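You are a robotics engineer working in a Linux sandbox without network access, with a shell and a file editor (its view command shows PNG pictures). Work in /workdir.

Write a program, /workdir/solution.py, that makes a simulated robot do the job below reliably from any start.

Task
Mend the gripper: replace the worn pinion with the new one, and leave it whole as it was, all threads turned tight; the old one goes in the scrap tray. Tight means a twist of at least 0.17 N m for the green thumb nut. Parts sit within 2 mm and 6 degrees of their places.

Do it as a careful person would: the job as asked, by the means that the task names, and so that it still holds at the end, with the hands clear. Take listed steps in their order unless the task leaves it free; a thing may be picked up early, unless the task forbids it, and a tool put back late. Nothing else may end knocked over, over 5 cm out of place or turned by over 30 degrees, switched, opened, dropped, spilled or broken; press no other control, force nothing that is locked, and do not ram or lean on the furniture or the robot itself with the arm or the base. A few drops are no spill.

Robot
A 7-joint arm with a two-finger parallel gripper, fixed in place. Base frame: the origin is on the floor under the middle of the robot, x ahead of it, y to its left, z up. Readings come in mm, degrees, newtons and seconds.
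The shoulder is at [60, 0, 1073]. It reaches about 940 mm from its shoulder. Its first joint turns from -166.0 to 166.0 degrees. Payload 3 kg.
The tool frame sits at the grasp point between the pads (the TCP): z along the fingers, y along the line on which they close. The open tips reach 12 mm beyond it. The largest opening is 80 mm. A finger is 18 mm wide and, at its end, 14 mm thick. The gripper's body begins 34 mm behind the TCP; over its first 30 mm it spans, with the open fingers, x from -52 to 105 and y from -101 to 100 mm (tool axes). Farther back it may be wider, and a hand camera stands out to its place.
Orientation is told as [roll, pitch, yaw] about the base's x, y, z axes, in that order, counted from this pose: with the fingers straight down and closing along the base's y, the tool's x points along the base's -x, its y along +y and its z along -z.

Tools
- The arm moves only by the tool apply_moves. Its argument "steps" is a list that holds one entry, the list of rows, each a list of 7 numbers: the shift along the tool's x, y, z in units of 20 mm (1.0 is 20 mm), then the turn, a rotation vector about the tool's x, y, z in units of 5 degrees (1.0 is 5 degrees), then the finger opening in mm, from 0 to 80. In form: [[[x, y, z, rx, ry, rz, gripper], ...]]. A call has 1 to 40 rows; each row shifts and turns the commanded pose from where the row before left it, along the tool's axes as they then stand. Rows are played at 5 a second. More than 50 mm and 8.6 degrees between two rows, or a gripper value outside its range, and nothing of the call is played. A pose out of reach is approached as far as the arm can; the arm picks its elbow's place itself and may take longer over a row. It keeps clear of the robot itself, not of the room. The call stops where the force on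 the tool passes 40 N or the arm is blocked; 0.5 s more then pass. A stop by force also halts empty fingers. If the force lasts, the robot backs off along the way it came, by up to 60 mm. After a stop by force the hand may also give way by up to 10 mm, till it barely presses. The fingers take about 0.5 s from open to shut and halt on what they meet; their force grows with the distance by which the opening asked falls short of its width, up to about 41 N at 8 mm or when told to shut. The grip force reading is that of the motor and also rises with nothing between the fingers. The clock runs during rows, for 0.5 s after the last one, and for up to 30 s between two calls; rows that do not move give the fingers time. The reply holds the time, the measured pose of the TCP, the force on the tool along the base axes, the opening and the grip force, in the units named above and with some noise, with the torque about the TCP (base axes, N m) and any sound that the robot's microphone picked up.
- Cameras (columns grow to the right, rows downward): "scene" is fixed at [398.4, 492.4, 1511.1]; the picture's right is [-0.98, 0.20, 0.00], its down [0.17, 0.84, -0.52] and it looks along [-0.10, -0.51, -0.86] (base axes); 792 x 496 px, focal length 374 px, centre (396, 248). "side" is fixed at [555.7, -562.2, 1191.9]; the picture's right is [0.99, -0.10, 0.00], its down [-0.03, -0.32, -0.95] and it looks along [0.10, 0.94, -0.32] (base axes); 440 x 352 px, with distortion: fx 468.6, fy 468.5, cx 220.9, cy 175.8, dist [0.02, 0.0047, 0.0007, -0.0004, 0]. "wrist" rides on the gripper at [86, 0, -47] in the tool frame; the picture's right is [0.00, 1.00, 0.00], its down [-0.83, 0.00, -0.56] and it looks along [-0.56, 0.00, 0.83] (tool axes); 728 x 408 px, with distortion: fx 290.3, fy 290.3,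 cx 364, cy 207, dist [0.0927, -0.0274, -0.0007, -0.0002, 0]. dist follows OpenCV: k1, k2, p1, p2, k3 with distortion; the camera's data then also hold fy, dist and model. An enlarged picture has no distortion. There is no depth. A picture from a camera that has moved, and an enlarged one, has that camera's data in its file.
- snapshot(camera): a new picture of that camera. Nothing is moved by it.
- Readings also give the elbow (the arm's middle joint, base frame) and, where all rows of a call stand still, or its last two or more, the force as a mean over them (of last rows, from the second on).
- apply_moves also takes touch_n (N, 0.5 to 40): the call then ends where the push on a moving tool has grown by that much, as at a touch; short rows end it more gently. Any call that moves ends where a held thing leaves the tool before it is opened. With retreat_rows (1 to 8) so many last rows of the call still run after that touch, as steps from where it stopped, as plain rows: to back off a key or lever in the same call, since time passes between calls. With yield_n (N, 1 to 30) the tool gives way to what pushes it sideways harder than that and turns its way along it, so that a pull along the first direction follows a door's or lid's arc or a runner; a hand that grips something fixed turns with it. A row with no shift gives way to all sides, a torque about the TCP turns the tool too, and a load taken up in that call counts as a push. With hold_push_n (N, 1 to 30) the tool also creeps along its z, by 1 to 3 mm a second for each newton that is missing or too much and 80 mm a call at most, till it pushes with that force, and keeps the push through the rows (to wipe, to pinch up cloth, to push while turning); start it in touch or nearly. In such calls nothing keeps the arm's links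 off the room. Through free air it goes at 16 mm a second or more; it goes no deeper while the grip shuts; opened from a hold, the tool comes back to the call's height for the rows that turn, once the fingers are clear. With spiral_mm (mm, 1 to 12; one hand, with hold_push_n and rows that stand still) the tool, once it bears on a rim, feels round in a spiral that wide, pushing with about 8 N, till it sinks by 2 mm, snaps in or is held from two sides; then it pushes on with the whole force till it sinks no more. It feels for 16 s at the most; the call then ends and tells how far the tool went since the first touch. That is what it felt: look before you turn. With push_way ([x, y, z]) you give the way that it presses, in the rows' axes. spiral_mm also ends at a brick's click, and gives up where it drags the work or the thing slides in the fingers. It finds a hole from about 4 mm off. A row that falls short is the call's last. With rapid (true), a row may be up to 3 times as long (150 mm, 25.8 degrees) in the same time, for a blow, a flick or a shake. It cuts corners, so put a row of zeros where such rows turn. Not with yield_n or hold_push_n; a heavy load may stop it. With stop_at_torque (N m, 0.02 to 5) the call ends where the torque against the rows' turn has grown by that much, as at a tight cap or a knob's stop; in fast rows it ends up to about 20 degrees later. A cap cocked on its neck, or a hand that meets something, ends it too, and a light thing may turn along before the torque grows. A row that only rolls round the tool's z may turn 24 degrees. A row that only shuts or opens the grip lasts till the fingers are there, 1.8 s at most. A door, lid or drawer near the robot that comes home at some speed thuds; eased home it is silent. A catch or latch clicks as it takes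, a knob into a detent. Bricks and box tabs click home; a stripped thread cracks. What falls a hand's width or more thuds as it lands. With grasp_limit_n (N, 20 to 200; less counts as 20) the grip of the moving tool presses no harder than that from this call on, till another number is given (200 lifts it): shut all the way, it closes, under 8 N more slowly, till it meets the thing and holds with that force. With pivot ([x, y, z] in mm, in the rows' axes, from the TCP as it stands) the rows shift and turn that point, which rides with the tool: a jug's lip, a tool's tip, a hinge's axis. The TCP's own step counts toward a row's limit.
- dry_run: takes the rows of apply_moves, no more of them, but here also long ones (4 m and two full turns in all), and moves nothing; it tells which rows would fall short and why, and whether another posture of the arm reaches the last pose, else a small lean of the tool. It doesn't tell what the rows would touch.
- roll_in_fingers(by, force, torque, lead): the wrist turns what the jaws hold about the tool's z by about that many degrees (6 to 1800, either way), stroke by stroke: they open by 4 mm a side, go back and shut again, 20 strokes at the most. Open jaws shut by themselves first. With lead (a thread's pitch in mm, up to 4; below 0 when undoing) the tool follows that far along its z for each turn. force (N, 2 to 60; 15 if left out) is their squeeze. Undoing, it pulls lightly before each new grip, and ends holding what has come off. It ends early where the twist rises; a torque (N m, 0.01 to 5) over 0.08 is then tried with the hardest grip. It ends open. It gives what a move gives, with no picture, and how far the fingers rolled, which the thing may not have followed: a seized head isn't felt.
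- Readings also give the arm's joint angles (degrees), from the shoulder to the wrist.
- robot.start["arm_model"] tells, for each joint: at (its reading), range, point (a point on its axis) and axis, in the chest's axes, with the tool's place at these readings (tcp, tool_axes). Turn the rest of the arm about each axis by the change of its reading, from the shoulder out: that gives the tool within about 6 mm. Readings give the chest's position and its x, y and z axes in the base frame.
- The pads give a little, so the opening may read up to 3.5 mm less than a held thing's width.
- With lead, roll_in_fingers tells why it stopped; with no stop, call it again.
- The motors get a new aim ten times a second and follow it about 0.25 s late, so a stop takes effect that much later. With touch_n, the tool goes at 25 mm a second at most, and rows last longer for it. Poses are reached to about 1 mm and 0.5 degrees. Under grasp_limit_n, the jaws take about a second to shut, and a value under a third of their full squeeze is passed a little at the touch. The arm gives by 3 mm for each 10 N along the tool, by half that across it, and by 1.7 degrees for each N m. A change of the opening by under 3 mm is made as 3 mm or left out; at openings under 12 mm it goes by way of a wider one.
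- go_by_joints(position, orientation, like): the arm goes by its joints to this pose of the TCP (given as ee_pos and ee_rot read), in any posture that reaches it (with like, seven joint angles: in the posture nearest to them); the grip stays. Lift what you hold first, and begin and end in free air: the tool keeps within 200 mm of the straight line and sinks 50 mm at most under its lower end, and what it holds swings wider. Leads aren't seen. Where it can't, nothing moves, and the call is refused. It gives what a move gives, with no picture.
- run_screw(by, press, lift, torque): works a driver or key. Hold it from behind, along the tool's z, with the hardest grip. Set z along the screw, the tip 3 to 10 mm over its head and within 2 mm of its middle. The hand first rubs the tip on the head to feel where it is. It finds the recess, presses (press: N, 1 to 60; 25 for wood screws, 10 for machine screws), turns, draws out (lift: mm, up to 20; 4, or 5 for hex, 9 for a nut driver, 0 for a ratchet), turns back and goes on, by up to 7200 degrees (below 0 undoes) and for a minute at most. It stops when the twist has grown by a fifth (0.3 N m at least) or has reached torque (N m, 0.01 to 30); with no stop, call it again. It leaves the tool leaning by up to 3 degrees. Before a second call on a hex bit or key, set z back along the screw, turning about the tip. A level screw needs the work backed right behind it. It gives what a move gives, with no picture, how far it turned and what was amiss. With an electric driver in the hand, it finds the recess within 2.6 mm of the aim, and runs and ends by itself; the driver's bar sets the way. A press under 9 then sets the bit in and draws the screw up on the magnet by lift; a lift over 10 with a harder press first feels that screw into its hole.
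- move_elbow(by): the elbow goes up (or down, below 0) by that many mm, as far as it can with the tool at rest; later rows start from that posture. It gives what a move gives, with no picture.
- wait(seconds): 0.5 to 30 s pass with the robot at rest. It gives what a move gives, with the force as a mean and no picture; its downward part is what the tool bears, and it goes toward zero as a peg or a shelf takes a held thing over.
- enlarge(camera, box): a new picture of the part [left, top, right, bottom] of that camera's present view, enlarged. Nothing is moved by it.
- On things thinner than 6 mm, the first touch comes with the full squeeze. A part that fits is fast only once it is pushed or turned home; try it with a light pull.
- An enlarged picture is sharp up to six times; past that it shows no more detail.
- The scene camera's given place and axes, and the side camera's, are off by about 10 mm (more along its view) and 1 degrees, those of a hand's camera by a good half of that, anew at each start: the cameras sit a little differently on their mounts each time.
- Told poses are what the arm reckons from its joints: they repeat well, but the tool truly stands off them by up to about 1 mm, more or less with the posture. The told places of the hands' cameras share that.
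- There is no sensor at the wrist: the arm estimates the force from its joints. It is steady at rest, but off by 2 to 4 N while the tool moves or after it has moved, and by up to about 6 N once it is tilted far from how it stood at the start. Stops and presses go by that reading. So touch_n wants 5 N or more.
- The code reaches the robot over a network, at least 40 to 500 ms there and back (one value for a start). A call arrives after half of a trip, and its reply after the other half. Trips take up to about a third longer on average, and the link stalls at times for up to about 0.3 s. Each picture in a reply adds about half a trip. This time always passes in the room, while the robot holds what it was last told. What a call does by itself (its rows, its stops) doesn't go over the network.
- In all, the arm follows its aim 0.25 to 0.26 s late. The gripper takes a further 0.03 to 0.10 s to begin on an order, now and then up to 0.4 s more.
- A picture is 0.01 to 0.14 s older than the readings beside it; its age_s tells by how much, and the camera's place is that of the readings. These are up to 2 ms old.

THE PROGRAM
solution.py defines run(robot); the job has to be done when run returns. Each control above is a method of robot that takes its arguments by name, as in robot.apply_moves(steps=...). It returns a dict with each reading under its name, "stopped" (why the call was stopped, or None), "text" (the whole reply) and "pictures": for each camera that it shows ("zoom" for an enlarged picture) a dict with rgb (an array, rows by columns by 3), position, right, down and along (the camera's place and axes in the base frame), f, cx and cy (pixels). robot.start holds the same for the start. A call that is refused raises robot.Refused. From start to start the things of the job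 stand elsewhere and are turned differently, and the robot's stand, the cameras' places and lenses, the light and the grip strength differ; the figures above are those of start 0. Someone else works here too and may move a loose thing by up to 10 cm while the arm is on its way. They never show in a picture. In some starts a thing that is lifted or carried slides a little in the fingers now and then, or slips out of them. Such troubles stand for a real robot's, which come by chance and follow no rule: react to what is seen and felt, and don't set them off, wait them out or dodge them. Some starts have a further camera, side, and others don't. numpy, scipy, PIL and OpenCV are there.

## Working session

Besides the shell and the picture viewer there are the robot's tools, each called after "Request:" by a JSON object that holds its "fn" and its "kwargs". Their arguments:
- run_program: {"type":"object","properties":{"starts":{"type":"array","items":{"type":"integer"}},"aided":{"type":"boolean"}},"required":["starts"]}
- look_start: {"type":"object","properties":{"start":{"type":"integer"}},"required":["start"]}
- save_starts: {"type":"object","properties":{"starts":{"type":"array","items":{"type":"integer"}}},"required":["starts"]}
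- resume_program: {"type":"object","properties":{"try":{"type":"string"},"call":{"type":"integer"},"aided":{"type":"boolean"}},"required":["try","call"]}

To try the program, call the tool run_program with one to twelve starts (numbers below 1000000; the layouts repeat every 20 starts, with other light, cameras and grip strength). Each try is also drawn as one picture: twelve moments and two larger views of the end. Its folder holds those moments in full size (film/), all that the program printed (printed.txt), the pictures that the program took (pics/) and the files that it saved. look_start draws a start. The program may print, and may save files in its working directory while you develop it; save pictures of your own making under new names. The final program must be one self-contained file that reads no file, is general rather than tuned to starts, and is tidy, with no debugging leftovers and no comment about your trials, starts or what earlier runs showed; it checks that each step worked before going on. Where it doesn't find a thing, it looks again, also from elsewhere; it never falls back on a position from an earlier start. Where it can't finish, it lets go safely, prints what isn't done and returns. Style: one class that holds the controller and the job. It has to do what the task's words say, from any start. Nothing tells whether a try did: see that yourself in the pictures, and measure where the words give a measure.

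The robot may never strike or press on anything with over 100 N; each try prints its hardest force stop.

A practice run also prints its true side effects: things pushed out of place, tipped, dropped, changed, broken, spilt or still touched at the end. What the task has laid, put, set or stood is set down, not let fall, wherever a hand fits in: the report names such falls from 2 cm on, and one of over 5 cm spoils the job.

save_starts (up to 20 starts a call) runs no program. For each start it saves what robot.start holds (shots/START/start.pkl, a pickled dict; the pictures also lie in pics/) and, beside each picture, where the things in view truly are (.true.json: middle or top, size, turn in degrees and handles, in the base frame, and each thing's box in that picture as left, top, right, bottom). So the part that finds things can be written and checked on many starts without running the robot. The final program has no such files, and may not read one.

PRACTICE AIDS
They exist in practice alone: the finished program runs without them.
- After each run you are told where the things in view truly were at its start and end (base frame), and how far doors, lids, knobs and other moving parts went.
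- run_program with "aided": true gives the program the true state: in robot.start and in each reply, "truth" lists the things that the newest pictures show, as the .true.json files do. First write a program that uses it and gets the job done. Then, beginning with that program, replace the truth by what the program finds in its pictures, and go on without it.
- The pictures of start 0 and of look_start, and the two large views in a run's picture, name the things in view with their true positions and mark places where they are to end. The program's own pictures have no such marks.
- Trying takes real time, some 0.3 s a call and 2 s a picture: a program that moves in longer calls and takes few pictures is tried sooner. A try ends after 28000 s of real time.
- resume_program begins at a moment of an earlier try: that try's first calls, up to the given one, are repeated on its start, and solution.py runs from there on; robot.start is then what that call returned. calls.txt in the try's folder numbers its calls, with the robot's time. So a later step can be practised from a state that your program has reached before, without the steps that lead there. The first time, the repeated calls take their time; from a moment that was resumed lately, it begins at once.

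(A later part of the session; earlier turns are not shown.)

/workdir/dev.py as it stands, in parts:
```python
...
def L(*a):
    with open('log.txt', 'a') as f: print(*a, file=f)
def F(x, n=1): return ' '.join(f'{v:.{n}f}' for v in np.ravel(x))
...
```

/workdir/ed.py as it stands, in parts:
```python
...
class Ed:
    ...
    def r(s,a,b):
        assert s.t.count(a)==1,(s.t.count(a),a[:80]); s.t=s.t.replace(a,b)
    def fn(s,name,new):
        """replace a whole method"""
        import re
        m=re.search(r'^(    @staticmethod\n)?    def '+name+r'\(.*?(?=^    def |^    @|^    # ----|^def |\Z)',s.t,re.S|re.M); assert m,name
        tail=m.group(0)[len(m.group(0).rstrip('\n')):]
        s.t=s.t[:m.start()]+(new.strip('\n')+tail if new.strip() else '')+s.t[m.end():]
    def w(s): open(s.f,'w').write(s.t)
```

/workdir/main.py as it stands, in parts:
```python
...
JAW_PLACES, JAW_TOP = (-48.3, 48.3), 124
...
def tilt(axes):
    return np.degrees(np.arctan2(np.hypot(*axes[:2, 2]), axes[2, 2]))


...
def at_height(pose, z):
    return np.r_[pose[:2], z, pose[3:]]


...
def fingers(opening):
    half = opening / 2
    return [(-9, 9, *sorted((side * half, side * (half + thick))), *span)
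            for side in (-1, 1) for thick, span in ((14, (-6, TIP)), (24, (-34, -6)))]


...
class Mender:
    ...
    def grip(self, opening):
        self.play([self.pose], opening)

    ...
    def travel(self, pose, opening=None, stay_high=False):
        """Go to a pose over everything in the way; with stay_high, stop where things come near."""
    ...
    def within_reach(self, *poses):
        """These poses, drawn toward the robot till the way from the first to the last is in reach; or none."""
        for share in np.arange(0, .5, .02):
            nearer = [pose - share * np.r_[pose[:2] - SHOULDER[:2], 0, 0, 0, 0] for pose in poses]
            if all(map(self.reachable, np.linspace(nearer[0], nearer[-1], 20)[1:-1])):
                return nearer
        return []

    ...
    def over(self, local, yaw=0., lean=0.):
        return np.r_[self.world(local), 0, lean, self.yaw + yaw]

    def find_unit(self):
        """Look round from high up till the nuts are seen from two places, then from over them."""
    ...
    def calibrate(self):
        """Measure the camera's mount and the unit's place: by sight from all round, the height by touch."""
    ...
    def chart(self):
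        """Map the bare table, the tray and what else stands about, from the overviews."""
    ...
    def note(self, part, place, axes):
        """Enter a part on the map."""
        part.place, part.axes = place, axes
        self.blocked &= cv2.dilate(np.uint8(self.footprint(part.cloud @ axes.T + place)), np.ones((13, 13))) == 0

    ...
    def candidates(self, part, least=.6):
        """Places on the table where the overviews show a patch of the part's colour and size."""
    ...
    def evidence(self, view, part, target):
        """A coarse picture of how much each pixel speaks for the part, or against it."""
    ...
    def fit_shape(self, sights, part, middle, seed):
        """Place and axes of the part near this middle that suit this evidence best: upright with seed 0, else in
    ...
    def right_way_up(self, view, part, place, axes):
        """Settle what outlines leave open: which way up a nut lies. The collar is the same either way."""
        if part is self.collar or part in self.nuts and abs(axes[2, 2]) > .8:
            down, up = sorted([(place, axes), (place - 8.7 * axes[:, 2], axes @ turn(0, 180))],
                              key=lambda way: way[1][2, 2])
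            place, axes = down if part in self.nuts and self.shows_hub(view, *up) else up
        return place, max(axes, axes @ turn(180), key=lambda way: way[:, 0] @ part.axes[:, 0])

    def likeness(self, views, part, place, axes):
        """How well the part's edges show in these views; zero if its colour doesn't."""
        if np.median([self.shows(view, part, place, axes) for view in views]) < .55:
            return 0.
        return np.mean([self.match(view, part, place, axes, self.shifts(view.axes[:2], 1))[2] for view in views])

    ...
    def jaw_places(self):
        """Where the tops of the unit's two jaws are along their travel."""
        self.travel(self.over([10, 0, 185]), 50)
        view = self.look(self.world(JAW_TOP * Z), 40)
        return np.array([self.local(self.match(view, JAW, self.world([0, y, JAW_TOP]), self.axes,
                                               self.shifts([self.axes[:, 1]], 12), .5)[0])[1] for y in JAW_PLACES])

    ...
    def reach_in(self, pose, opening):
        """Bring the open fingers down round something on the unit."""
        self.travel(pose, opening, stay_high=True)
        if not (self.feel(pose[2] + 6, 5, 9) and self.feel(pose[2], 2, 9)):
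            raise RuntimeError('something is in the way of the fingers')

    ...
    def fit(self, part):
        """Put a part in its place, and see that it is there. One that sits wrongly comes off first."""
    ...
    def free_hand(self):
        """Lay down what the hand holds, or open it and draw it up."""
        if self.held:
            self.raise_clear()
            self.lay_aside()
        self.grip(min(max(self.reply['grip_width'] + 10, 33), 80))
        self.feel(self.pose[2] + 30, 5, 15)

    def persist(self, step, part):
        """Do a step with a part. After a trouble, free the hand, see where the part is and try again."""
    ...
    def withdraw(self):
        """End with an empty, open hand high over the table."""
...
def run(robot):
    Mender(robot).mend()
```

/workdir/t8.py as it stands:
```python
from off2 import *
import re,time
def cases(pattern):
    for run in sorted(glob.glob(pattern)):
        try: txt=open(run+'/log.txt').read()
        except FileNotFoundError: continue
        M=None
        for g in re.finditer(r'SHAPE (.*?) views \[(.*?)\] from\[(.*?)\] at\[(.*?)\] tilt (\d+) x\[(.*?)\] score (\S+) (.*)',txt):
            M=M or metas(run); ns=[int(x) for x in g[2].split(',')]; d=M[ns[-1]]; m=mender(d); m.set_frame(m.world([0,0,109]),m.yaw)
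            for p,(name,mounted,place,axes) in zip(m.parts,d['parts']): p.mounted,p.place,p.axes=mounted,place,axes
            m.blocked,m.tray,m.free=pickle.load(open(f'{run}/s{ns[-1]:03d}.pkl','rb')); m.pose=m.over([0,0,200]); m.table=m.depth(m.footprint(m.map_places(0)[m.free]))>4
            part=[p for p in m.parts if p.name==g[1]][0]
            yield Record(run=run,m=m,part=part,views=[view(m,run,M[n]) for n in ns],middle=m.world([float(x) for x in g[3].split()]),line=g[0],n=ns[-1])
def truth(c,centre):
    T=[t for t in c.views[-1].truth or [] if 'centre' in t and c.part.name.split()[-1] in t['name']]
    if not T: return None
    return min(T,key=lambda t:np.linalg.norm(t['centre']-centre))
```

```bash
cd /workdir; n=$(grep -n 'NUDGE 0' runs/036_start3017/log.txt | cut -d: -f1); sed -n "$n,$((n+75))p" runs/036_start3017/log.txt | grep -v -E 'look|TRUTH|match' | cut -c1-120
```

```text
NUDGE 0 3.4
#247 519s dropping<travel [-0.7 -45.6 151.3] [0.3 0.0 45.0] F[2.0 0.3 -0.2] Mz-0.26 w32.8 g0 J[23 50 5 72 -4 58 -17] 
#248 521s dropping<feel [0.0 -45.4 135.8] [0.3 0.1 45.1] F[1.6 0.5 1.2] Mz-0.31 w32.8 g0 J[23 52 5 72 -5 57 -17] 
#249 522s dropping<feel [0.0 -45.2 129.8] [0.3 0.1 45.1] F[3.7 -0.1 -0.2] Mz-0.27 w32.8 g0 J[23 52 5 72 -5 57 -17] 
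#250 524s dropping<grip [0.1 -45.2 130.3] [0.2 0.1 45.1] F[3.8 -0.1 0.1] Mz-0.28 w8.8 g44 J[23 52 5 72 -5 57 -17] 
#251 525s dropping<grip [-0.0 -45.2 130.2] [0.2 0.1 45.1] F[3.5 0.1 -0.3] Mz-0.27 w25.8 g0 J[23 52 5 72 -5 57 -17] 
NUDGE 1 0.7
#252 526s dropping<travel [0.0 -45.3 149.6] [0.2 0.1 45.1] F[1.8 -0.4 -0.4] Mz-0.2 w25.8 g0 J[23 50 5 72 -5 58 -17] 
#253 528s dropping<travel [-0.2 49.8 149.6] [-0.1 0.0 45.0] F[2.2 1.2 -0.1] Mz-0.1 w25.8 g0 J[29 45 6 81 -6 54 -9] 
#254 529s dropping<feel [-0.3 49.5 135.4] [0.0 0.0 45.0] F[3.6 -0.4 0.1] Mz0.0 w25.8 g0 J[29 46 6 81 -6 53 -9] 
#255 531s dropping<feel [0.0 49.6 129.8] [0.0 0.0 45.0] F[2.4 -0.1 0.8] Mz0.08 w25.8 g0 J[29 47 6 81 -6 52 -9] 
#256 532s dropping<grip [0.0 49.6 130.0] [0.0 0.0 45.0] F[2.4 -0.1 0.9] Mz0.07 w8.8 g44 J[29 47 6 81 -6 52 -9] 
#257 533s dropping<grip [-0.0 49.5 130.0] [0.0 0.0 45.0] F[2.3 -0.1 0.8] Mz0.06 w25.8 g0 J[29 47 6 81 -6 52 -9] 
== fit new pinion
== restore_jaws 
== jaw_places 
#258 535s dropping<travel [-0.1 49.5 149.3] [0.0 0.0 45.0] F[2.6 1.1 0.0] Mz-0.02 w25.8 g0 J[29 45 6 81 -6 54 -9] 
#259 536s dropping<travel [9.2 -0.2 184.7] [0.0 0.0 45.0] F[2.4 0.1 -1.6] Mz-0.2 w49.8 g0 J[26 47 6 73 -5 60 -13] 
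   jaw_places -> [-44.86 48.21]
#261 539s dropping<travel [-0.7 -49.2 149.7] [0.0 0.0 45.0] F[2.2 -0.6 -0.2] Mz-0.02 w33.8 g0 J[22 51 5 72 -5 58 -17] 
#262 540s dropping<feel [-0.5 -49.5 135.6] [0.0 0.0 45.0] F[3.4 1.1 1.0] Mz0.09 w33.8 g0 J[22 52 5 71 -5 57 -17] 
#263 542s dropping<feel [-0.2 -49.2 129.7] [0.0 0.0 45.0] F[3.4 -0.8 0.3] Mz0.02 w33.8 g0 J[22 52 5 71 -5 56 -17] 
#264 543s dropping<grip [-0.2 -49.2 129.9] [-0.1 0.0 45.0] F[3.5 -0.8 0.3] Mz0.03 w8.8 g44 J[22 52 5 71 -5 56 -17] 
#265 544s dropping<grip [-0.2 -49.2 129.9] [0.0 0.0 45.0] F[3.5 -0.8 0.1] Mz0.03 w25.8 g0 J[22 52 5 71 -5 56 -17] 
== jaw_places 
#266 546s dropping<travel [-0.4 -49.1 149.5] [0.0 0.0 45.0] F[2.0 -0.4 -0.8] Mz0.01 w25.8 g0 J[22 51 5 72 -5 58 -17] 
#267 547s dropping<travel [9.7 0.7 184.9] [-0.1 0.0 45.1] F[1.0 -0.8 1.8] Mz0.05 w49.8 g0 J[26 47 6 73 -5 60 -13] 
   jaw_places -> [-45.36 47.99]
#269 549s dropping<travel [0.0 -49.0 150.1] [0.0 0.0 45.0] F[1.8 -0.5 0.6] Mz-0.05 w32.8 g0 J[22 51 6 71 -5 58 -17] 
#270 551s dropping<feel [0.5 -49.0 136.4] [-0.1 0.0 45.1] F[2.0 -0.1 -0.9] Mz-0.1 w32.8 g0 J[22 52 5 71 -5 57 -17] 
#271 552s dropping<feel [0.2 -48.6 130.5] [-0.1 0.0 45.1] F[1.4 1.8 -0.9] Mz-0.05 w32.8 g0 J[22 52 5 71 -5 57 -17] 
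#272 554s dropping<grip [0.3 -48.5 130.4] [-0.1 0.0 45.1] F[1.5 2.0 -0.9] Mz-0.07 w8.6 g44 J[22 52 5 71 -5 57 -17] 
#273 555s dropping<grip [0.2 -48.6 130.4] [0.0 0.0 45.1] F[1.6 2.1 -1.0] Mz-0.07 w25.6 g0 J[22 52 5 71 -5 57 -17] 
== jaw_places 
#274 556s dropping<travel [-0.1 -48.7 149.7] [-0.1 0.0 45.1] F[2.3 -0.1 -1.5] Mz-0.28 w25.6 g0 J[22 51 6 71 -5 58 -17] 
#275 558s dropping<travel [9.9 -0.4 185.4] [-0.1 0.0 45.1] F[2.3 0.3 -0.9] Mz-0.16 w49.6 g0 J[26 47 6 73 -5 61 -13] 
   jaw_places -> [-45.27 47.99]
#277 560s dropping<travel [-0.5 -51.9 149.7] [0.0 0.0 45.1] F[1.6 -0.7 -1.3] Mz-0.19 w32.8 g0 J[22 51 6 71 -5 58 -17] 
#278 561s dropping<feel [0.2 -51.9 135.7] [-0.1 0.0 45.1] F[2.6 -0.6 1.9] Mz-0.1 w32.8 g0 J[22 52 6 71 -5 57 -17] 
#279 563s dropping<feel [0.3 -52.0 129.7] [-0.1 0.0 45.1] F[3.2 0.8 1.2] Mz-0.12 w32.8 g0 J[22 53 6 71 -5 57 -17] 
#280 564s dropping<grip [0.3 -51.9 129.9] [0.0 0.0 45.1] F[2.9 0.9 1.4] Mz-0.14 w8.8 g44 J[22 53 6 71 -5 57 -17] 
#281 566s dropping<grip [0.2 -51.9 129.9] [0.0 0.0 45.1] F[3.0 0.8 1.2] Mz-0.13 w25.8 g0 J[22 53 6 71 -5 57 -17] 
== jaw_places 
#282 567s dropping<travel [-0.5 -52.1 149.5] [0.0 0.0 45.1] F[2.4 1.2 0.7] Mz-0.05 w25.8 g0 J[22 51 6 71 -5 58 -17] 
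#283 568s dropping<travel [10.5 -0.3 184.6] [-0.1 0.0 45.1] F[2.6 1.0 -1.0] Mz-0.04 w49.8 g0 J[25 47 6 73 -5 61 -13] 
   jaw_places -> [-45.86 47.93]
#285 571s dropping<travel [0.1 -55.1 149.8] [0.0 0.0 45.1] F[3.1 0.3 0.4] Mz-0.17 w31.8 g0 J[22 51 6 70 -5 59 -17] 
#286 572s dropping<feel [0.3 -54.8 136.4] [-0.1 0.0 45.1] F[3.5 1.6 1.3] Mz-0.09 w31.8 g0 J[22 52 6 70 -5 57 -17] 
#287 574s dropping<feel [0.2 -54.8 130.2] [-0.1 0.0 45.1] F[2.9 -0.5 0.9] Mz-0.14 w31.8 g0 J[22 53 6 70 -5 57 -17] 
#288 575s dropping<grip [0.3 -54.7 130.3] [-0.1 0.0 45.1] F[2.7 -0.3 0.9] Mz-0.14 w8.8 g44 J[22 53 6 70 -5 57 -17] 
#289 576s dropping<grip [0.2 -54.8 130.3] [-0.1 0.0 45.1] F[2.7 -0.3 0.8] Mz-0.15 w25.8 g0 J[22 53 6 70 -5 57 -17] 
== jaw_places 
#290 578s dropping<travel [0.1 -54.7 149.7] [-0.1 0.0 45.1] F[1.9 0.4 0.0] Mz-0.1 w25.8 g0 J[22 51 6 70 -5 59 -17] 
#291 579s dropping<travel [10.4 0.1 184.8] [0.0 0.1 45.0] F[2.8 0.2 -1.4] Mz-0.12 w49.8 g0 J[25 47 6 73 -6 61 -12] 
   jaw_places -> [-50.49 47.99]
#293 582s dropping<travel [0.3 -53.2 150.1] [0.1 0.1 45.0] F[2.0 1.6 -0.5] Mz-0.03 w29.8 g0 J[22 51 6 70 -5 59 -17] 
```

```bash
cd /workdir; ls start0/pics; python3 -c "
import cv2,numpy as np
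a=cv2.imread('runs/036_start3017/v260.jpg');import glob
fs=sorted(glob.glob('runs/036_start3017/v0*.jpg'));print(fs)
b=cv2.imread(fs[9]);c=cv2.imread(fs[11]);d=cv2.imread(fs[8])
cv2.imwrite('o.png',np.vstack([np.hstack([a,b]),np.hstack([c,d])]))"
```

```text
000_scene.json
000_scene.png
000_side.json
000_side.png
000_wrist.json
000_wrist.png
['runs/036_start3017/v003.jpg', 'runs/036_start3017/v005.jpg', 'runs/036_start3017/v007.jpg', 'runs/036_start3017/v009.jpg', 'runs/036_start3017/v011.jpg', 'runs/036_start3017/v013.jpg', 'runs/036_start3017/v015.jpg', 'runs/036_start3017/v017.jpg', 'runs/036_start3017/v019.jpg', 'runs/036_start3017/v021.jpg', 'runs/036_start3017/v023.jpg', 'runs/036_start3017/v025.jpg', 'runs/036_start3017/v027.jpg', 'runs/036_start3017/v029.jpg', 'runs/036_start3017/v034.jpg', 'runs/036_start3017/v072.jpg', 'runs/036_start3017/v074.jpg', 'runs/036_start3017/v076.jpg', 'runs/036_start3017/v078.jpg', 'runs/036_start3017/v080.jpg', 'runs/036_start3017/v083.jpg', 'runs/036_start3017/v086.jpg', 'runs/036_start3017/v089.jpg', 'runs/036_start3017/v092.jpg', 'runs/036_start3017/v094.jpg', 'runs/036_start3017/v098.jpg']
```

View /workdir/o.png

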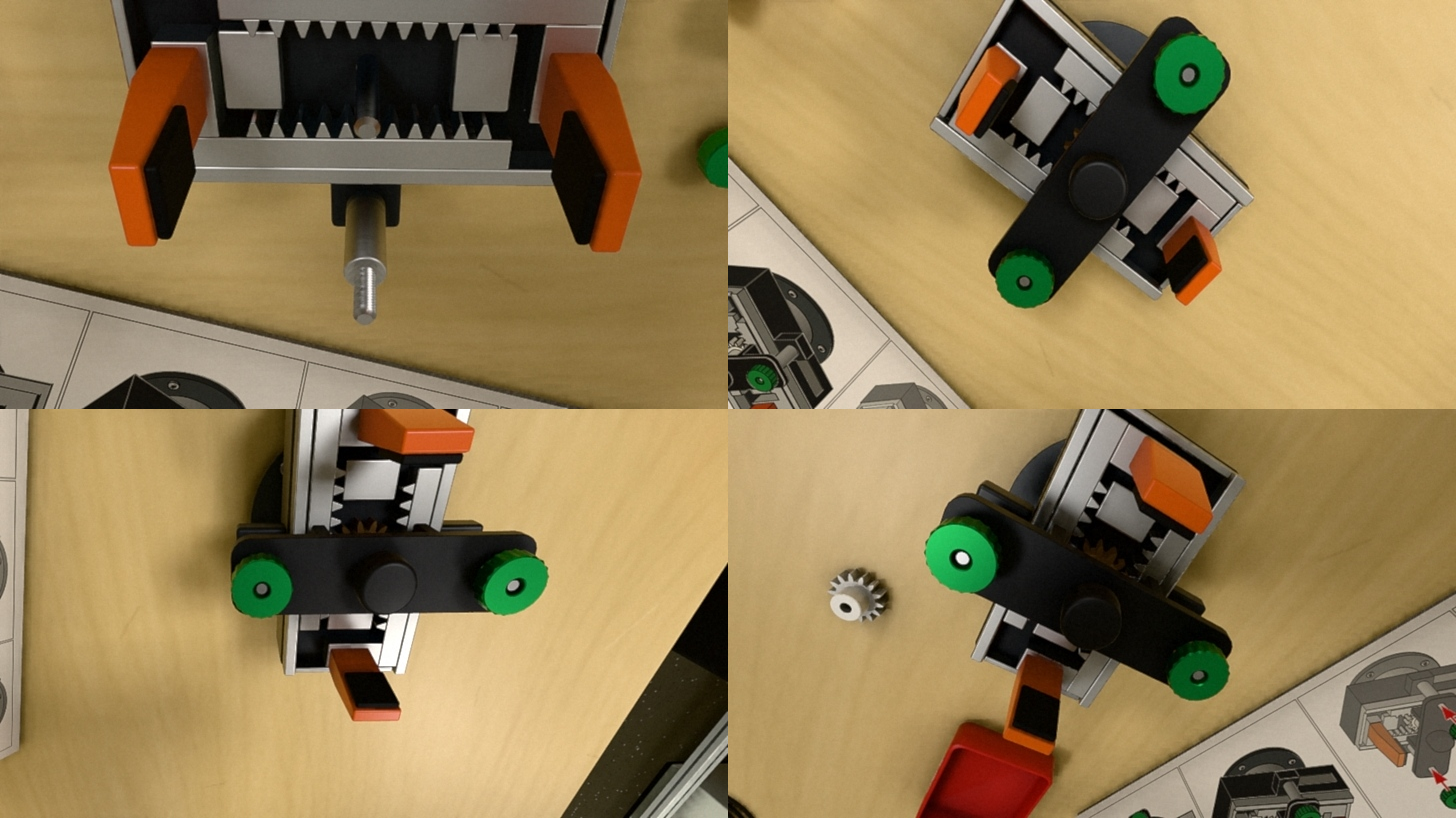

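```bash
cd /workdir; grep -c 'grip<restore_jaws' runs/0{27,33,35}_start*/log.txt | grep -v ':0' ; python3 - <<'E'
import glob,re,numpy as np
D=[]
for f in sorted(glob.glob('runs/0[23][357]_start*/log.txt')):
    if f[5:8] not in('027','033','035'):continue
    v=[list(map(float,re.findall(r'-?\d+\.?\d*',l.split('->')[1]))) for l in open(f) if 'jaw_places ->' in l]
    v=np.array(v);D.append(abs(v[1:]-v[0]).max())
print(np.round(sorted(D),2))
E
```

```text
[0.09 0.09 0.13 0.13 0.15 0.15 0.18 0.19 0.21 0.22 0.22 0.25 0.25 0.25
 0.28 0.28 0.28 0.28 0.28 0.28 0.29 0.31 0.31 0.32 0.32 0.32 0.38 0.4
 0.4  0.41 0.43 0.46 0.5  0.53 0.53 0.54]
```

```bash
cd /workdir; cat ed.py mk.sh; cat > x5.py <<'E'

# practice only: how a jaw follows a deep pinch
def prepare(m):
    def trial(tag, plan):
        for side, d, z in plan:
            before = m.jaw_places()
            aim = m.jaws[side] + d * (2 * side - 1)
            try:
                m.reach_in(m.over([0, aim, z]), 24 + 2 * abs(aim - before[side])); m.grip(0); w = m.reply['grip_width']; m.grip(24)
            except RuntimeError as x: L('PINCH trouble', x); m.free_hand(); continue
            after = m.jaw_places()
            L('PINCH', tag, 'z', z, 'side', side, 'aim out', d, 'before', F((before - m.jaws) * [-1, 1]), 'after', F((after - m.jaws) * [-1, 1]), 'w', w)
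    def mend():
        m.find_unit(); m.calibrate(); m.chart()
        for place in m.candidates(m.new)[:1]: m.note(m.new, place + m.new.height / 2 * Z, m.axes)
        m.jaws = m.jaw_places()
        trial('whole', [(0, 0, 98), (1, -3, 98), (1, 0, 98)])
        for part in (*m.nuts, m.bridge, m.collar, m.worn): m.persist(m.remove, part)
        trial('open', [(s, d, z) for z in (98, 110) for s, d in ((0, 0), (0, -4), (0, 0), (0, 4), (0, 0), (1, 0), (1, -2), (1, 0), (1, 2), (1, 0))])
        m.withdraw()
    m.mend = mend
E
./mk.sh x5.py
```

```text
import sys
class Ed:
    def __init__(s,f='main.py'): s.f=f; s.t=open(f).read()
    def r(s,a,b):
        assert s.t.count(a)==1,(s.t.count(a),a[:80]); s.t=s.t.replace(a,b)
    def fn(s,name,new):
        """replace a whole method"""
        import re
        m=re.search(r'^(    @staticmethod\n)?    def '+name+r'\(.*?(?=^    def |^    @|^    # ----|^def |\Z)',s.t,re.S|re.M); assert m,name
        tail=m.group(0)[len(m.group(0).rstrip('\n')):]
        s.t=s.t[:m.start()]+(new.strip('\n')+tail if new.strip() else '')+s.t[m.end():]
    def w(s): open(s.f,'w').write(s.t)
#!/bin/bash
cd /workdir; cat main.py dev.py $@ > solution.py; python -m pyflakes main.py 2>/dev/null; python -c "import solution" && wc -l main.py
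1292 main.py
```

Request:
{"fn": "run_program", "kwargs": {"starts": [3017,3002,3011], "aided": true}}

```text
start 3017: the program ran to its end; ended at 697 s after 407 calls; force stops 0; side effects: none; picture: runs/037_start3017/film.png
truly, at the start (base frame, mm): gripper jaw middle [717.0, 362.0, 811.0], turned -45.0 degrees; gripper jaw middle [690.0, 367.0, 811.0], turned 135.0 degrees; pinion middle [698.0, 218.0, 731.0], turned -86.0 degrees; brass collar middle [704.0, 364.0, 804.0], turned -45.0 degrees; gripper bridge middle [704.0, 364.0, 810.0], turned -45.0 degrees; green thumb nut middle [670.0, 330.0, 822.0], turned -45.0 degrees; green thumb nut middle [737.0, 398.0, 822.0], turned -45.0 degrees; worn pinion middle [704.0, 364.0, 789.0], turned -45.0 degrees; scrap top [873.0, 223.0, 724.0], turned -45.0 degrees
truly, at the end (base frame, mm): gripper jaw middle [714.0, 364.0, 811.0], turned -45.0 degrees; gripper jaw middle [692.0, 365.0, 811.0], turned 135.0 degrees; pinion middle [698.0, 218.0, 731.0], turned -86.0 degrees; brass collar middle [568.0, 472.0, 724.0], turned -60.0 degrees; gripper bridge middle [523.0, 359.0, 740.0], turned -40.0 degrees; green thumb nut middle [612.0, 268.0, 726.0], turned -137.0 degrees; green thumb nut middle [647.0, 506.0, 726.0], turned -46.0 degrees; worn pinion middle [870.0, 226.0, 735.0], turned -143.0 degrees; scrap top [874.0, 223.0, 724.0], turned -45.0 degrees; gripper leaflet middle [931.0, 512.0, 853.0], turned -64.0 degrees; scrap tray middle [874.0, 223.0, 734.0], turned -45.0 degrees
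END calls 407 t 696 cpu 30

start 3002: the program ran to its end; ended at 618 s after 401 calls; force stops 0; side effects: none; picture: runs/037_start3002/film.png
truly, at the start (base frame, mm): gripper jaw middle [563.0, -251.0, 811.0], turned -90.0 degrees; gripper jaw middle [547.0, -229.0, 811.0], turned 90.0 degrees; pinion middle [648.0, -331.0, 731.0], turned -71.0 degrees; brass collar middle [555.0, -240.0, 804.0], turned -90.0 degrees; gripper bridge middle [555.0, -240.0, 810.0], turned -90.0 degrees; green thumb nut middle [507.0, -240.0, 822.0], turned -90.0 degrees; green thumb nut middle [603.0, -240.0, 822.0], turned -90.0 degrees; worn pinion middle [555.0, -240.0, 789.0], turned -90.0 degrees; scrap top [435.0, -198.0, 724.0], turned 36.0 degrees; scrap tray middle [435.0, -198.0, 734.0], turned 36.0 degrees; USB cable connector middle [307.0, -582.0, 723.0], turned -180.0 degrees; USB cable connector middle [366.0, -630.0, 723.0], turned 0.0 degrees; USB cable middle [360.0, -640.0, 722.0]
truly, at the end (base frame, mm): gripper jaw middle [562.0, -249.0, 811.0], turned -90.0 degrees; gripper jaw middle [548.0, -232.0, 811.0], turned 90.0 degrees; pinion middle [648.0, -331.0, 731.0], turned -71.0 degrees; brass collar middle [551.0, -101.0, 724.0], turned 104.0 degrees; gripper bridge middle [535.0, -420.0, 740.0], turned -86.0 degrees; green thumb nut middle [455.0, -325.0, 726.0], turned -168.0 degrees; green thumb nut middle [710.0, -228.0, 726.0], turned 148.0 degrees; worn pinion middle [432.0, -200.0, 735.0], turned -45.0 degrees; scrap top [435.0, -198.0, 724.0], turned 36.0 degrees; scrap tray middle [435.0, -198.0, 734.0], turned 36.0 degrees; gripper leaflet middle [875.0, -261.0, 853.0], turned -98.0 degrees
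END calls 401 t 618 cpu 28

start 3011: the program ran to its end; ended at 713 s after 410 calls; force stops 0; side effects: none; picture: runs/037_start3011/film.png
truly, at the start (base frame, mm): gripper jaw middle [613.0, -251.0, 811.0], turned -90.0 degrees; gripper jaw middle [597.0, -229.0, 811.0], turned 90.0 degrees; pinion middle [592.0, -364.0, 731.0], turned -17.0 degrees; brass collar middle [605.0, -240.0, 804.0], turned -90.0 degrees; gripper bridge middle [605.0, -240.0, 810.0], turned -90.0 degrees; green thumb nut middle [557.0, -240.0, 822.0], turned -90.0 degrees; green thumb nut middle [653.0, -240.0, 822.0], turned -90.0 degrees; worn pinion middle [605.0, -240.0, 789.0], turned -90.0 degrees; scrap top [625.0, -460.0, 724.0], turned -90.0 degrees
truly, at the end (base frame, mm): gripper jaw middle [613.0, -249.0, 811.0], turned -90.0 degrees; gripper jaw middle [598.0, -231.0, 811.0], turned 90.0 degrees; pinion middle [592.0, -364.0, 731.0], turned -17.0 degrees; brass collar middle [474.0, -196.0, 724.0], turned 142.0 degrees; gripper bridge middle [473.0, -116.0, 740.0], turned -94.0 degrees; green thumb nut middle [490.0, -292.0, 726.0], turned -148.0 degrees; green thumb nut middle [698.0, -356.0, 726.0], turned -41.0 degrees; worn pinion middle [628.0, -458.0, 735.0], turned -142.0 degrees; scrap top [625.0, -460.0, 724.0], turned -90.0 degrees; gripper leaflet middle [874.0, -164.0, 853.0], turned -89.0 degrees; scrap tray middle [625.0, -460.0, 734.0], turned -90.0 degrees
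END calls 410 t 712 cpu 29
```

```bash
cd /workdir; for s in 3017 3002 3011; do echo $s; grep PINCH runs/037_start$s/log.txt | cut -c7-; done
```

```text
3017
whole z 98 side 0 aim out 0 before 0.0 -0.0 after -1.6 -0.3 w 14.0
whole z 98 side 1 aim out -3 before -1.6 -0.2 after -2.7 -4.7 w 14.0
whole z 98 side 1 aim out 0 before -2.7 -4.7 after -2.4 -1.1 w 14.0
open z 98 side 0 aim out 0 before -2.6 -1.3 after -4.9 -1.2 w 12.4
open z 98 side 0 aim out -4 before -4.8 -1.3 after -3.7 -1.2 w 12.6
open z 98 side 0 aim out 0 before -3.7 -1.2 after -4.6 -1.3 w 12.4
open z 98 side 0 aim out 4 before -4.6 -1.2 after -2.3 -1.1 w 12.4
open z 98 side 0 aim out 0 before -2.3 -1.2 after -4.3 -1.1 w 12.4
open z 98 side 1 aim out 0 before -4.2 -1.1 after -4.3 -4.5 w 12.4
open z 98 side 1 aim out -2 before -4.4 -4.5 after -4.4 -4.7 w 12.4
open z 98 side 1 aim out 0 before -4.4 -4.7 after -4.2 -5.1 w 12.4
open z 98 side 1 aim out 2 before -4.2 -5.1 after -4.3 -4.2 w 12.4
open z 98 side 1 aim out 0 before -4.3 -4.2 after -4.0 -4.8 w 12.4
open z 110 side 0 aim out 0 before -4.1 -4.8 after -3.3 -4.8 w 12.0
open z 110 side 0 aim out -4 before -3.3 -4.8 after -5.0 -4.4 w 12.0
open z 110 side 0 aim out 0 before -4.9 -4.4 after -2.9 -4.6 w 12.2
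open z 110 side 0 aim out 4 before -2.9 -4.6 after 1.0 -4.4 w 12.0
open z 110 side 0 aim out 0 before 0.9 -4.4 after -2.9 -4.4 w 12.0
open z 110 side 1 aim out 0 before -3.0 -4.4 after -2.8 -2.2 w 12.0
open z 110 side 1 aim out -2 before -2.8 -2.3 after -3.0 -3.8 w 12.0
open z 110 side 1 aim out 0 before -3.0 -3.8 after -2.9 -2.3 w 12.0
open z 110 side 1 aim out 2 before -2.8 -2.3 after -2.8 -0.6 w 12.0
open z 110 side 1 aim out 0 before -2.9 -0.5 after -3.0 -2.3 w 12.0
3002
whole z 98 side 0 aim out 0 before 0.0 -0.0 after -1.2 -0.2 w 13.9
trouble something is in the way of the fingers
whole z 98 side 1 aim out 0 before -1.4 -0.1 after -1.5 -2.8 w 13.9
open z 98 side 0 aim out 0 before -1.5 -3.1 after -4.3 -3.0 w 12.2
open z 98 side 0 aim out -4 before -4.2 -3.0 after -3.3 -2.8 w 12.7
open z 98 side 0 aim out 0 before -3.3 -2.8 after -4.1 -3.1 w 12.5
open z 98 side 0 aim out 4 before -4.1 -3.1 after -1.4 -3.0 w 12.5
open z 98 side 0 aim out 0 before -1.4 -3.0 after -4.7 -2.9 w 12.5
open z 98 side 1 aim out 0 before -4.6 -2.9 after -4.8 -3.9 w 12.5
open z 98 side 1 aim out -2 before -4.8 -4.0 after -4.8 -4.8 w 12.7
open z 98 side 1 aim out 0 before -4.8 -4.7 after -4.8 -4.4 w 12.5
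open z 98 side 1 aim out 2 before -4.8 -4.4 after -4.6 -4.7 w 12.5
open z 98 side 1 aim out 0 before -4.6 -4.6 after -4.7 -3.8 w 12.5
open z 110 side 0 aim out 0 before -4.7 -3.8 after -2.1 -3.7 w 12.2
open z 110 side 0 aim out -4 before -2.1 -3.7 after -4.7 -3.7 w 12.2
open z 110 side 0 aim out 0 before -4.7 -3.8 after -2.2 -3.7 w 12.0
open z 110 side 0 aim out 4 before -2.3 -3.7 after 1.9 -3.7 w 12.0
open z 110 side 0 aim out 0 before 1.9 -3.6 after -2.0 -3.7 w 12.0
open z 110 side 1 aim out 0 before -2.1 -3.6 after -1.7 -3.6 w 12.0
open z 110 side 1 aim out -2 before -1.7 -3.6 after -1.7 -5.1 w 12.0
open z 110 side 1 aim out 0 before -1.7 -5.0 after -1.8 -3.4 w 12.2
open z 110 side 1 aim out 2 before -1.9 -3.3 after -1.9 -0.8 w 12.0
open z 110 side 1 aim out 0 before -1.8 -0.8 after -1.9 -2.8 w 12.0
3011
whole z 98 side 0 aim out 0 before 0.0 0.0 after -2.4 -0.2 w 13.8
whole z 98 side 1 aim out -3 before -2.5 -0.1 after -2.7 -4.5 w 13.8
whole z 98 side 1 aim out 0 before -2.7 -4.6 after -2.7 -1.6 w 14.0
open z 98 side 0 aim out 0 before -2.6 -1.8 after -4.2 -1.8 w 12.4
open z 98 side 0 aim out -4 before -4.1 -1.9 after -4.1 -1.9 w 12.9
open z 98 side 0 aim out 0 before -4.3 -1.9 after -4.2 -1.8 w 12.2
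open z 98 side 0 aim out 4 before -4.1 -1.8 after -3.2 -1.9 w 12.2
open z 98 side 0 aim out 0 before -3.2 -1.8 after -4.5 -1.8 w 12.4
open z 98 side 1 aim out 0 before -4.6 -1.7 after -4.7 -2.5 w 12.2
open z 98 side 1 aim out -2 before -4.7 -2.4 after -4.5 -4.0 w 12.7
open z 98 side 1 aim out 0 before -4.5 -4.0 after -4.2 -4.8 w 12.4
open z 98 side 1 aim out 2 before -4.3 -4.7 after -4.4 -4.1 w 12.4
open z 98 side 1 aim out 0 before -4.4 -4.0 after -4.3 -4.8 w 12.4
open z 110 side 0 aim out 0 before -4.3 -4.7 after -3.1 -4.8 w 12.2
open z 110 side 0 aim out -4 before -3.1 -4.7 after -5.2 -4.5 w 12.0
open z 110 side 0 aim out 0 before -5.1 -4.6 after -2.6 -4.7 w 12.2
open z 110 side 0 aim out 4 before -2.7 -4.7 after 1.2 -4.7 w 12.2
open z 110 side 0 aim out 0 before 1.2 -4.7 after -1.9 -4.9 w 12.2
open z 110 side 1 aim out 0 before -2.0 -4.8 after -2.1 -2.3 w 12.0
open z 110 side 1 aim out -2 before -2.0 -2.3 after -2.1 -4.0 w 12.0
open z 110 side 1 aim out 0 before -2.1 -3.9 after -2.2 -2.2 w 12.2
open z 110 side 1 aim out 2 before -2.2 -2.2 after -2.2 -0.2 w 12.2
open z 110 side 1 aim out 0 before -2.1 -0.3 after -2.2 -2.1 w 12.2
```

```bash
cd /workdir; python3 - <<'E'
from ed import Ed
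e=Ed()
e.r("JAW_PLACES, JAW_TOP = (-48.3, 48.3), 124\n", "JAW_PLACES, JAW_TOP = (-48.3, 48.3), 124\nJAW_GRIP, JAW_BULGE = 110, 2.4  # height at which a jaw is pinched, and how far outward of its top the fingers meet\n")
e.fn('restore_jaws','''
    def restore_jaws(self):
        """See that the unit's jaws stand as they did at first. One that doesn't is slid back between the fingers."""
        aims, pinched = self.jaws + JAW_BULGE * np.sign(self.jaws), set()
        for _ in range(6):
            errors = self.jaw_places() - self.jaws
            side = abs(errors).argmax()
            if abs(errors[side]) < 1:
                return
            aims[side] -= np.clip(errors[side], -2, 2) * (side in pinched)
            pinched.add(side)
            self.reach_in(self.over([0, aims[side], JAW_GRIP]), 26 + 2 * abs(errors[side]))
            self.grip(0)
            self.grip(26)
        raise RuntimeError('the jaws of the gripper do not stand as they did')
''')
e.r("""                if score < .15 or np.linalg.norm(place - part.place) > 3.5:
                    continue
""","""                if score < .15:
                    self.missed.append(grasp.pose)
                if score < .15 or np.linalg.norm(place - part.place) > 3.5:
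                    continue
""")
e.r('''        """Place and axes of the part near this middle that suit this evidence best: upright with seed 0, else in
        any attitude.
        """''','''        """Place and axes of the part near this middle that suit this evidence best: upright with seed 0, upside
        down with seed 1, else in any attitude.
        """''')
e.r("reach, tilts = 4 + part.radius / 2, (-10, 190) if seed else (1, 2)","reach, tilts = 4 + part.radius / 2, ((1, 2), (178, 179), (-10, 190))[min(seed, 2)]")
e.r("seeds, least, sure = (7, .35, .45) if part is self.bridge else (4, .2, .35)","seeds, least, sure = (8, .35, .45) if part is self.bridge else (5, .2, .35)")
e.w()
E
grep -n -A22 'seeds, least, sure' main.py | head -30
```

```text
843:        seeds, least, sure = (8, .35, .45) if part is self.bridge else (5, .2, .35)
844-        fits = []
845-        for seed in range(seeds):
846-            place, axes = self.right_way_up(views[0], part, *self.fit_shape(sights, part, middle, seed))
847-            fits.append((self.likeness(views, part, place, axes) * (seed > 0 or tilt(axes) < 5), place, axes))
848-            if fits[-1][0] > sure:
849-                break
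850-        score, place, axes = max(fits, key=lambda fit: fit[0])
851-        if score > least:
852-            self.note(part, place, axes)
853-            top = self.floor(place) + part.height
854-            if tilt(axes) < 15 and abs(place[2] - top) < 3:
855-                self.inspect(part, at_height(place, top), turn(heading(axes[:, 0])))
856-        return score > least
857-
858-    def locate(self, part):
859-        """Find a loose part: where it was last, else anywhere on the table, else on or close by the unit."""
860-        if part.place is not None and (self.survey(part, part.place - part.axes[:, 2] * part.height / 2, 40)
861-                                       if tilt(part.axes) else self.inspect(part, part.place, part.axes)):
862-            return
863-        for least in (.6, .3):
864-            part.place = None
865-            self.take_overviews()
```

```bash
cd /workdir; python3 - <<'E'
from ed import Ed
e=Ed()
e.r("""            fits.append((self.likeness(views, part, place, axes) * (seed > 0 or tilt(axes) < 5), place, axes))
            if fits[-1][0] > sure:
                break
        score, place, axes = max(fits, key=lambda fit: fit[0])
""","""            as_fitted = seed > 1 or abs(tilt(axes) - 180 * seed) < 5
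            fits.append((self.likeness(views, part, place, axes) * as_fitted, place, axes))
            score, place, axes = max(fits, key=lambda fit: fit[0])
            if seed and score > sure:
                break
""")
e.r("""                self.travel(at_height(self.pose, self.origin[2] + 300) * [1, 1, 1, 0, 0, 1], 80)
""","""                self.travel(self.within_reach(self.over([-60, 0, 300]))[0], 80)
""") if 0 else None
e.w()
E
cat t21.py; cat off2.py; grep -h 'SHAPE' runs/0[23]*/log.txt | grep -E 'bridge.*tilt(0|180) ' | wc -l; tail -5 runs/036_start3000/log.txt | cut -c1-250;  tail -4 runs/036_start3018/log.txt | cut -c1-250
```

```text
from t8 import *
k=int(sys.argv[1]); seen=set(); i=0; cnt={}
for pat in ('runs/023_*','runs/021_start5[02]','runs/020_*','runs/019_*','runs/018_*','runs/017_*'):
  for c in cases(pat):
    if (c.run,c.n) in seen: continue
    seen.add((c.run,c.n)); T=truth(c,c.middle)
    if T is None or np.linalg.norm(T['centre']-c.middle)>(50 if c.part.name=='bridge' else 20) or c.n>560: continue
    key=(c.run,c.part.name,round(T['tilt']/10)); cnt[key]=cnt.get(key,0)+1
    if cnt[key]>1: continue
    i+=1
    if i%2!=k: continue
    m=c.m; sights=[m.evidence(v,c.part,c.middle) for v in c.views]; out=[]
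    for seed in range(2):
        t=time.time(); place,axes=m.right_way_up(c.views[0],c.part,*m.fit_shape(sights,c.part,c.middle,seed)); s=m.likeness(c.views,c.part,place,axes)
        err=np.linalg.norm(place-axes[:,2]*c.part.height/2-T['centre'])
        out.append(f"tilt {tilt(axes):3.0f} err {err:4.1f} score {s:.2f} {time.time()-t:2.0f}s")
    print(c.run[5:],c.n,c.part.name,'true',T['tilt'],' | '.join(out),flush=True)
import pickle,numpy as np,cv2,glob,importlib,sys
import main
from main import *
def metas(run):
    out={}
    with open(f'{run}/views.pkl','rb') as f:
        while True:
            try: d=pickle.load(f); out[d['n']]=d
            except EOFError: return out
class FakeRobot:
    def __init__(s):
        s.start=pickle.load(open('shots/0/start.pkl','rb'))
def mender(d,cls=None):
    m=(cls or main.Mender)(FakeRobot()); m.origin=d['origin'].copy(); m.yaw=d['yaw']; m.axes=turn(m.yaw); m.mount=d['mount'].copy(); m.table_colour=d['table']; return m
def view(m,run,d):
    v=Record(**d); v.rgb=cv2.imread(f"{run}/v{d['n']:03d}.jpg")[...,::-1].copy(); v.blank=np.zeros(v.rgb.shape[:2],bool); v.held=None; v.heldname=d['held']; return m.aim(v)
def true_part(v,word,near=None):
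    c=[t for t in v.truth if 'centre' in t and word in t['name']]
    return c[0] if near is None else min(c,key=lambda t:np.linalg.norm(t['centre']-near))
def draw(m,v,pts,scale=2,gam=.5,col=(255,0,255),im=None):
    if im is None: im=cv2.resize((255*(v.rgb[...,::-1]/255.)**gam).astype(np.uint8),None,fx=scale,fy=scale,interpolation=cv2.INTER_CUBIC)
    for q in m.project(v,pts): cv2.circle(im,np.int32(((q+.5)*scale-.5)*4).tolist(),4,col,-1,cv2.LINE_AA,2)
    return im
88
#528 1149s dropping<grip [37.4 -12.7 262.3] [-0.1 20.0 -154.2] F[-0.6 -0.3 1.1] Mz0.11 w60.1 g0 J[7 43 25 79 -24 43 -168] 
#529 1151s dropping<feel [38.1 -13.2 292.4] [-0.1 20.0 -154.2] F[-0.3 -0.8 -0.6] Mz0.05 w60.1 g0 J[7 41 26 77 -23 46 -168] 
#530 1152s dropping<travel [23.1 -7.8 292.4] [-0.1 20.0 -154.2] F[2.6 -1.5 1.8] Mz0.19 w80.0 g0 J[5 38 27 83 -22 44 -168] 
#531 1154s dropping<travel [23.5 -7.9 299.4] [-0.1 0.0 -154.1] F[0.0 0.5 2.3] Mz0.16 w80.0 g0 J[14 54 25 47 -20 83 -174] 
#532 1155s dropping<travel [33.7 -11.4 299.6] [-0.1 0.0 -154.1] F[0.0 -1.3 2.3] Mz0.2 w80.0 g0 J[20 66 23 24 -21 92 -176] out of reach, approached as far as the arm can: row 1 (row 1: the arm is stretched; short by 5.0 mm and 0.0 degrees)
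#195 397s dropping<feel [181.4 231.1 177.0] [0.1 0.1 6.2] F[2.0 -1.5 -1.5] Mz-0.09 w60.0 g0 J[41 65 23 44 -22 74 51] 
#196 398s dropping<travel [165.7 229.4 176.8] [0.1 0.0 6.2] F[1.4 -0.2 -1.4] Mz-0.02 w80.0 g0 J[38 59 24 56 -22 69 53] 
#197 399s dropping<travel [165.4 229.6 300.6] [0.2 0.1 6.2] F[1.2 -0.5 1.1] Mz-0.08 w80.0 g0 J[40 55 24 44 -19 84 51] 
#198 400s dropping<travel [174.0 229.4 300.3] [0.2 0.0 6.2] F[0.7 -0.5 -0.7] Mz-0.05 w80.0 g0 J[45 63 21 28 -18 90 48] out of reach, approached as far as the arm can: row 1 (row 1: the arm is stretched; short by 8.0 mm and 0.0 degrees)
```

```bash
cd /workdir; python3 - <<'E'
from ed import Ed
e=Ed()
e.r("""                self.travel(at_height(self.pose, self.origin[2] + 300) * [1, 1, 1, 0, 0, 1], 80)
""","""                for pose in self.within_reach(at_height(self.pose, self.origin[2] + 300) * [1, 1, 1, 0, 0, 1]):
                    self.travel(pose, 80)
""")
e.w()
E
cat t8.py | head -40; cat > t26.py <<'E'
from t8 import *
k=int(sys.argv[1]); seen=set(); i=0; cnt={}
for pat in ('runs/036_*','runs/03[0-5]_*','runs/02[3-9]_*','runs/021_start5[02]','runs/020_*','runs/019_*'):
  for c in cases(pat):
    if (c.run,c.n) in seen: continue
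    seen.add((c.run,c.n)); T=truth(c,c.middle)
    if T is None or np.linalg.norm(T['centre']-c.middle)>(50 if c.part.name=='bridge' else 20): continue
    if 12<T['tilt']<168: continue
    key=(c.run,c.part.name,round(T['tilt']/90)); cnt[key]=cnt.get(key,0)+1
    if cnt[key]>1: continue
    i+=1
    if i%2!=k: continue
    m=c.m; sights=[m.evidence(v,c.part,c.middle) for v in c.views]; out=[]
    for seed in range(2):
        t=time.time(); place,axes=m.right_way_up(c.views[0],c.part,*m.fit_shape(sights,c.part,c.middle,seed)); s=m.likeness(c.views,c.part,place,axes)
        err=np.linalg.norm(place-axes[:,2]*c.part.height/2-T['centre'])
        out.append(f"t{tilt(axes):3.0f} e{err:4.1f} s{s:.2f}")
    print(c.run[5:].replace('start',''),c.n,c.part.name,'true',T['tilt'],' | '.join(out),flush=True)
E
export OMP_NUM_THREADS=1; (timeout 560 python3 t26.py 0 > o0.txt 2>&1 &) ; timeout 560 python3 t26.py 1 > o1.txt 2>&1; sleep 5; cat o0.txt o1.txt | sort -k3,4
```

```text
from off2 import *
import re,time
def cases(pattern):
    for run in sorted(glob.glob(pattern)):
        try: txt=open(run+'/log.txt').read()
        except FileNotFoundError: continue
        M=None
        for g in re.finditer(r'SHAPE (.*?) views \[(.*?)\] from\[(.*?)\] at\[(.*?)\] tilt (\d+) x\[(.*?)\] score (\S+) (.*)',txt):
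            M=M or metas(run); ns=[int(x) for x in g[2].split(',')]; d=M[ns[-1]]; m=mender(d); m.set_frame(m.world([0,0,109]),m.yaw)
            for p,(name,mounted,place,axes) in zip(m.parts,d['parts']): p.mounted,p.place,p.axes=mounted,place,axes
            m.blocked,m.tray,m.free=pickle.load(open(f'{run}/s{ns[-1]:03d}.pkl','rb')); m.pose=m.over([0,0,200]); m.table=m.depth(m.footprint(m.map_places(0)[m.free]))>4
            part=[p for p in m.parts if p.name==g[1]][0]
            yield Record(run=run,m=m,part=part,views=[view(m,run,M[n]) for n in ns],middle=m.world([float(x) for x in g[3].split()]),line=g[0],n=ns[-1])
def truth(c,centre):
    T=[t for t in c.views[-1].truth or [] if 'centre' in t and c.part.name.split()[-1] in t['name']]
    if not T: return None
    return min(T,key=lambda t:np.linalg.norm(t['centre']-centre))
019_24 196 bridge true 1 t  1 e 1.8 s0.53 | t179 e 5.6 s0.46
023_53 239 bridge true 0 t  2 e 1.3 s0.55 | t179 e 5.1 s0.36
027_72 145 bridge true 0 t  1 e 1.6 s0.44 | t178 e 2.8 s0.35
033_250 236 bridge true 0 t  1 e 1.3 s0.53 | t179 e 5.0 s0.42
035_2015 242 bridge true 0 t  1 e 0.7 s0.52 | t179 e 4.3 s0.45
036_3004 284 bridge true 180 t  1 e 5.1 s0.18 | t178 e 2.2 s0.50
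036_3004 314 bridge true 0 t  1 e 1.1 s0.54 | t179 e 4.6 s0.38
036_3013 268 bridge true 180 t  1 e 5.1 s0.52 | t179 e 1.7 s0.59
019_11 221 collar true 0 t  2 e 1.6 s0.45 | t  1 e 1.4 s0.46
021_50 196 collar true 0 t  2 e 1.4 s0.38 | t  2 e 0.9 s0.38
023_54 216 collar true 0 t  2 e 1.4 s0.50 | t  1 e 1.3 s0.50
027_72 362 collar true 0 t  1 e 0.6 s0.50 | t  2 e 0.6 s0.49
035_2014 161 collar true 0 t  1 e 1.2 s0.45 | t  2 e 0.9 s0.45
035_2019 209 collar true 0 t  1 e 1.3 s0.46 | t  1 e 0.9 s0.45
036_3002 325 collar true 0 t  2 e 1.5 s0.53 | t  2 e 1.1 s0.52
036_3015 274 collar true 0 t  1 e 1.8 s0.49 | t  2 e 1.3 s0.49
036_3019 229 collar true 180 t  2 e 0.9 s0.43 | t  1 e 0.3 s0.41
019_11 131 far nut true 180 t179 e 4.2 s0.25 | t178 e 1.2 s0.26
019_11 156 far nut true 0 t  1 e 1.8 s0.44 | t  2 e 1.7 s0.45
019_3 189 far nut true 180 t179 e 4.5 s0.23 | t178 e 0.7 s0.25
019_36 185 far nut true 0 t  2 e 1.4 s0.37 | t  2 e 1.0 s0.39
019_9 133 far nut true 0 t  2 e 2.3 s0.45 | t  2 e 1.4 s0.44
023_35 312 far nut true 0 t  1 e 1.7 s0.44 | t  2 e 1.2 s0.45
023_60 331 far nut true 0 t  2 e 1.7 s0.43 | t  2 e 1.0 s0.43
027_69 310 far nut true 0 t  1 e 1.6 s0.43 | t  1 e 1.2 s0.45
035_2015 455 far nut true 0 t  2 e 2.0 s0.42 | t  2 e 1.4 s0.44
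035_2016 326 far nut true 0 t  1 e 1.2 s0.43 | t  1 e 0.4 s0.46
036_3015 129 far nut true 0 t  1 e 1.8 s0.41 | t  2 e 0.8 s0.42
019_10 116 near nut true 0 t  1 e 1.6 s0.48 | t  2 e 1.4 s0.49
019_10 93 near nut true 180 t179 e 4.3 s0.28 | t178 e 1.3 s0.32
019_3 91 near nut true 0 t  2 e 1.1 s0.41 | t  2 e 1.0 s0.40
019_36 95 near nut true 0 t  2 e 1.3 s0.45 | t  1 e 0.9 s0.46
019_5 91 near nut true 180 t179 e 4.3 s0.27 | t178 e 0.7 s0.32
021_52 250 near nut true 0 t  1 e 1.4 s0.43 | t  2 e 0.8 s0.44
023_19 247 near nut true 0 t  2 e 1.1 s0.46 | t  2 e 0.3 s0.48
023_64 251 near nut true 0 t  1 e 1.6 s0.44 | t  2 e 1.1 s0.46
027_71 247 near nut true 0 t  1 e 1.8 s0.40 | t  2 e 0.9 s0.42
035_2015 94 near nut true 0 t  2 e 1.3 s0.44 | t  2 e 0.4 s0.46
036_3000 95 near nut true 0 t  1 e 1.0 s0.43 | t  1 e 0.7 s0.46
036_3004 364 near nut true 0 t  2 e 1.7 s0.46 | t  2 e 1.1 s0.46
036_3007 93 near nut true 0 t  1 e 1.3 s0.41 | t  1 e 0.3 s0.43
036_3011 97 near nut true 0 t  1 e 1.0 s0.43 | t  1 e 0.7 s0.45
036_3017 94 near nut true 0 t  2 e 1.8 s0.44 | t  2 e 1.2 s0.44
023_45 184 new pinion true 0 t  1 e 1.1 s0.37 | t179 e 2.6 s0.24
027_74 187 new pinion true 0 t  2 e 1.3 s0.41 | t179 e 3.6 s0.21
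033_232 189 new pinion true 0 t  1 e 0.6 s0.46 | t179 e 1.9 s0.22
033_283 197 new pinion true 0 t  2 e 1.4 s0.44 | t179 e 1.8 s0.28
035_1009 189 new pinion true 0 t  1 e 0.5 s0.41 | t179 e 3.7 s0.17
035_2014 224 new pinion true 0 t  1 e 0.7 s0.45 | t178 e 3.1 s0.14
035_2020 194 new pinion true 0 t  1 e 0.7 s0.45 | t179 e 3.3 s0.21
036_3011 333 new pinion true 0 t  1 e 0.6 s0.42 | t179 e 1.4 s0.16
027_72 304 worn pinion true 0 t  1 e 0.9 s0.40 | t179 e 3.3 s0.13
```

```bash
cd /workdir; cp main.py old/main_v9.py; ./mk.sh x4.py
```

```text
1298 main.py
```

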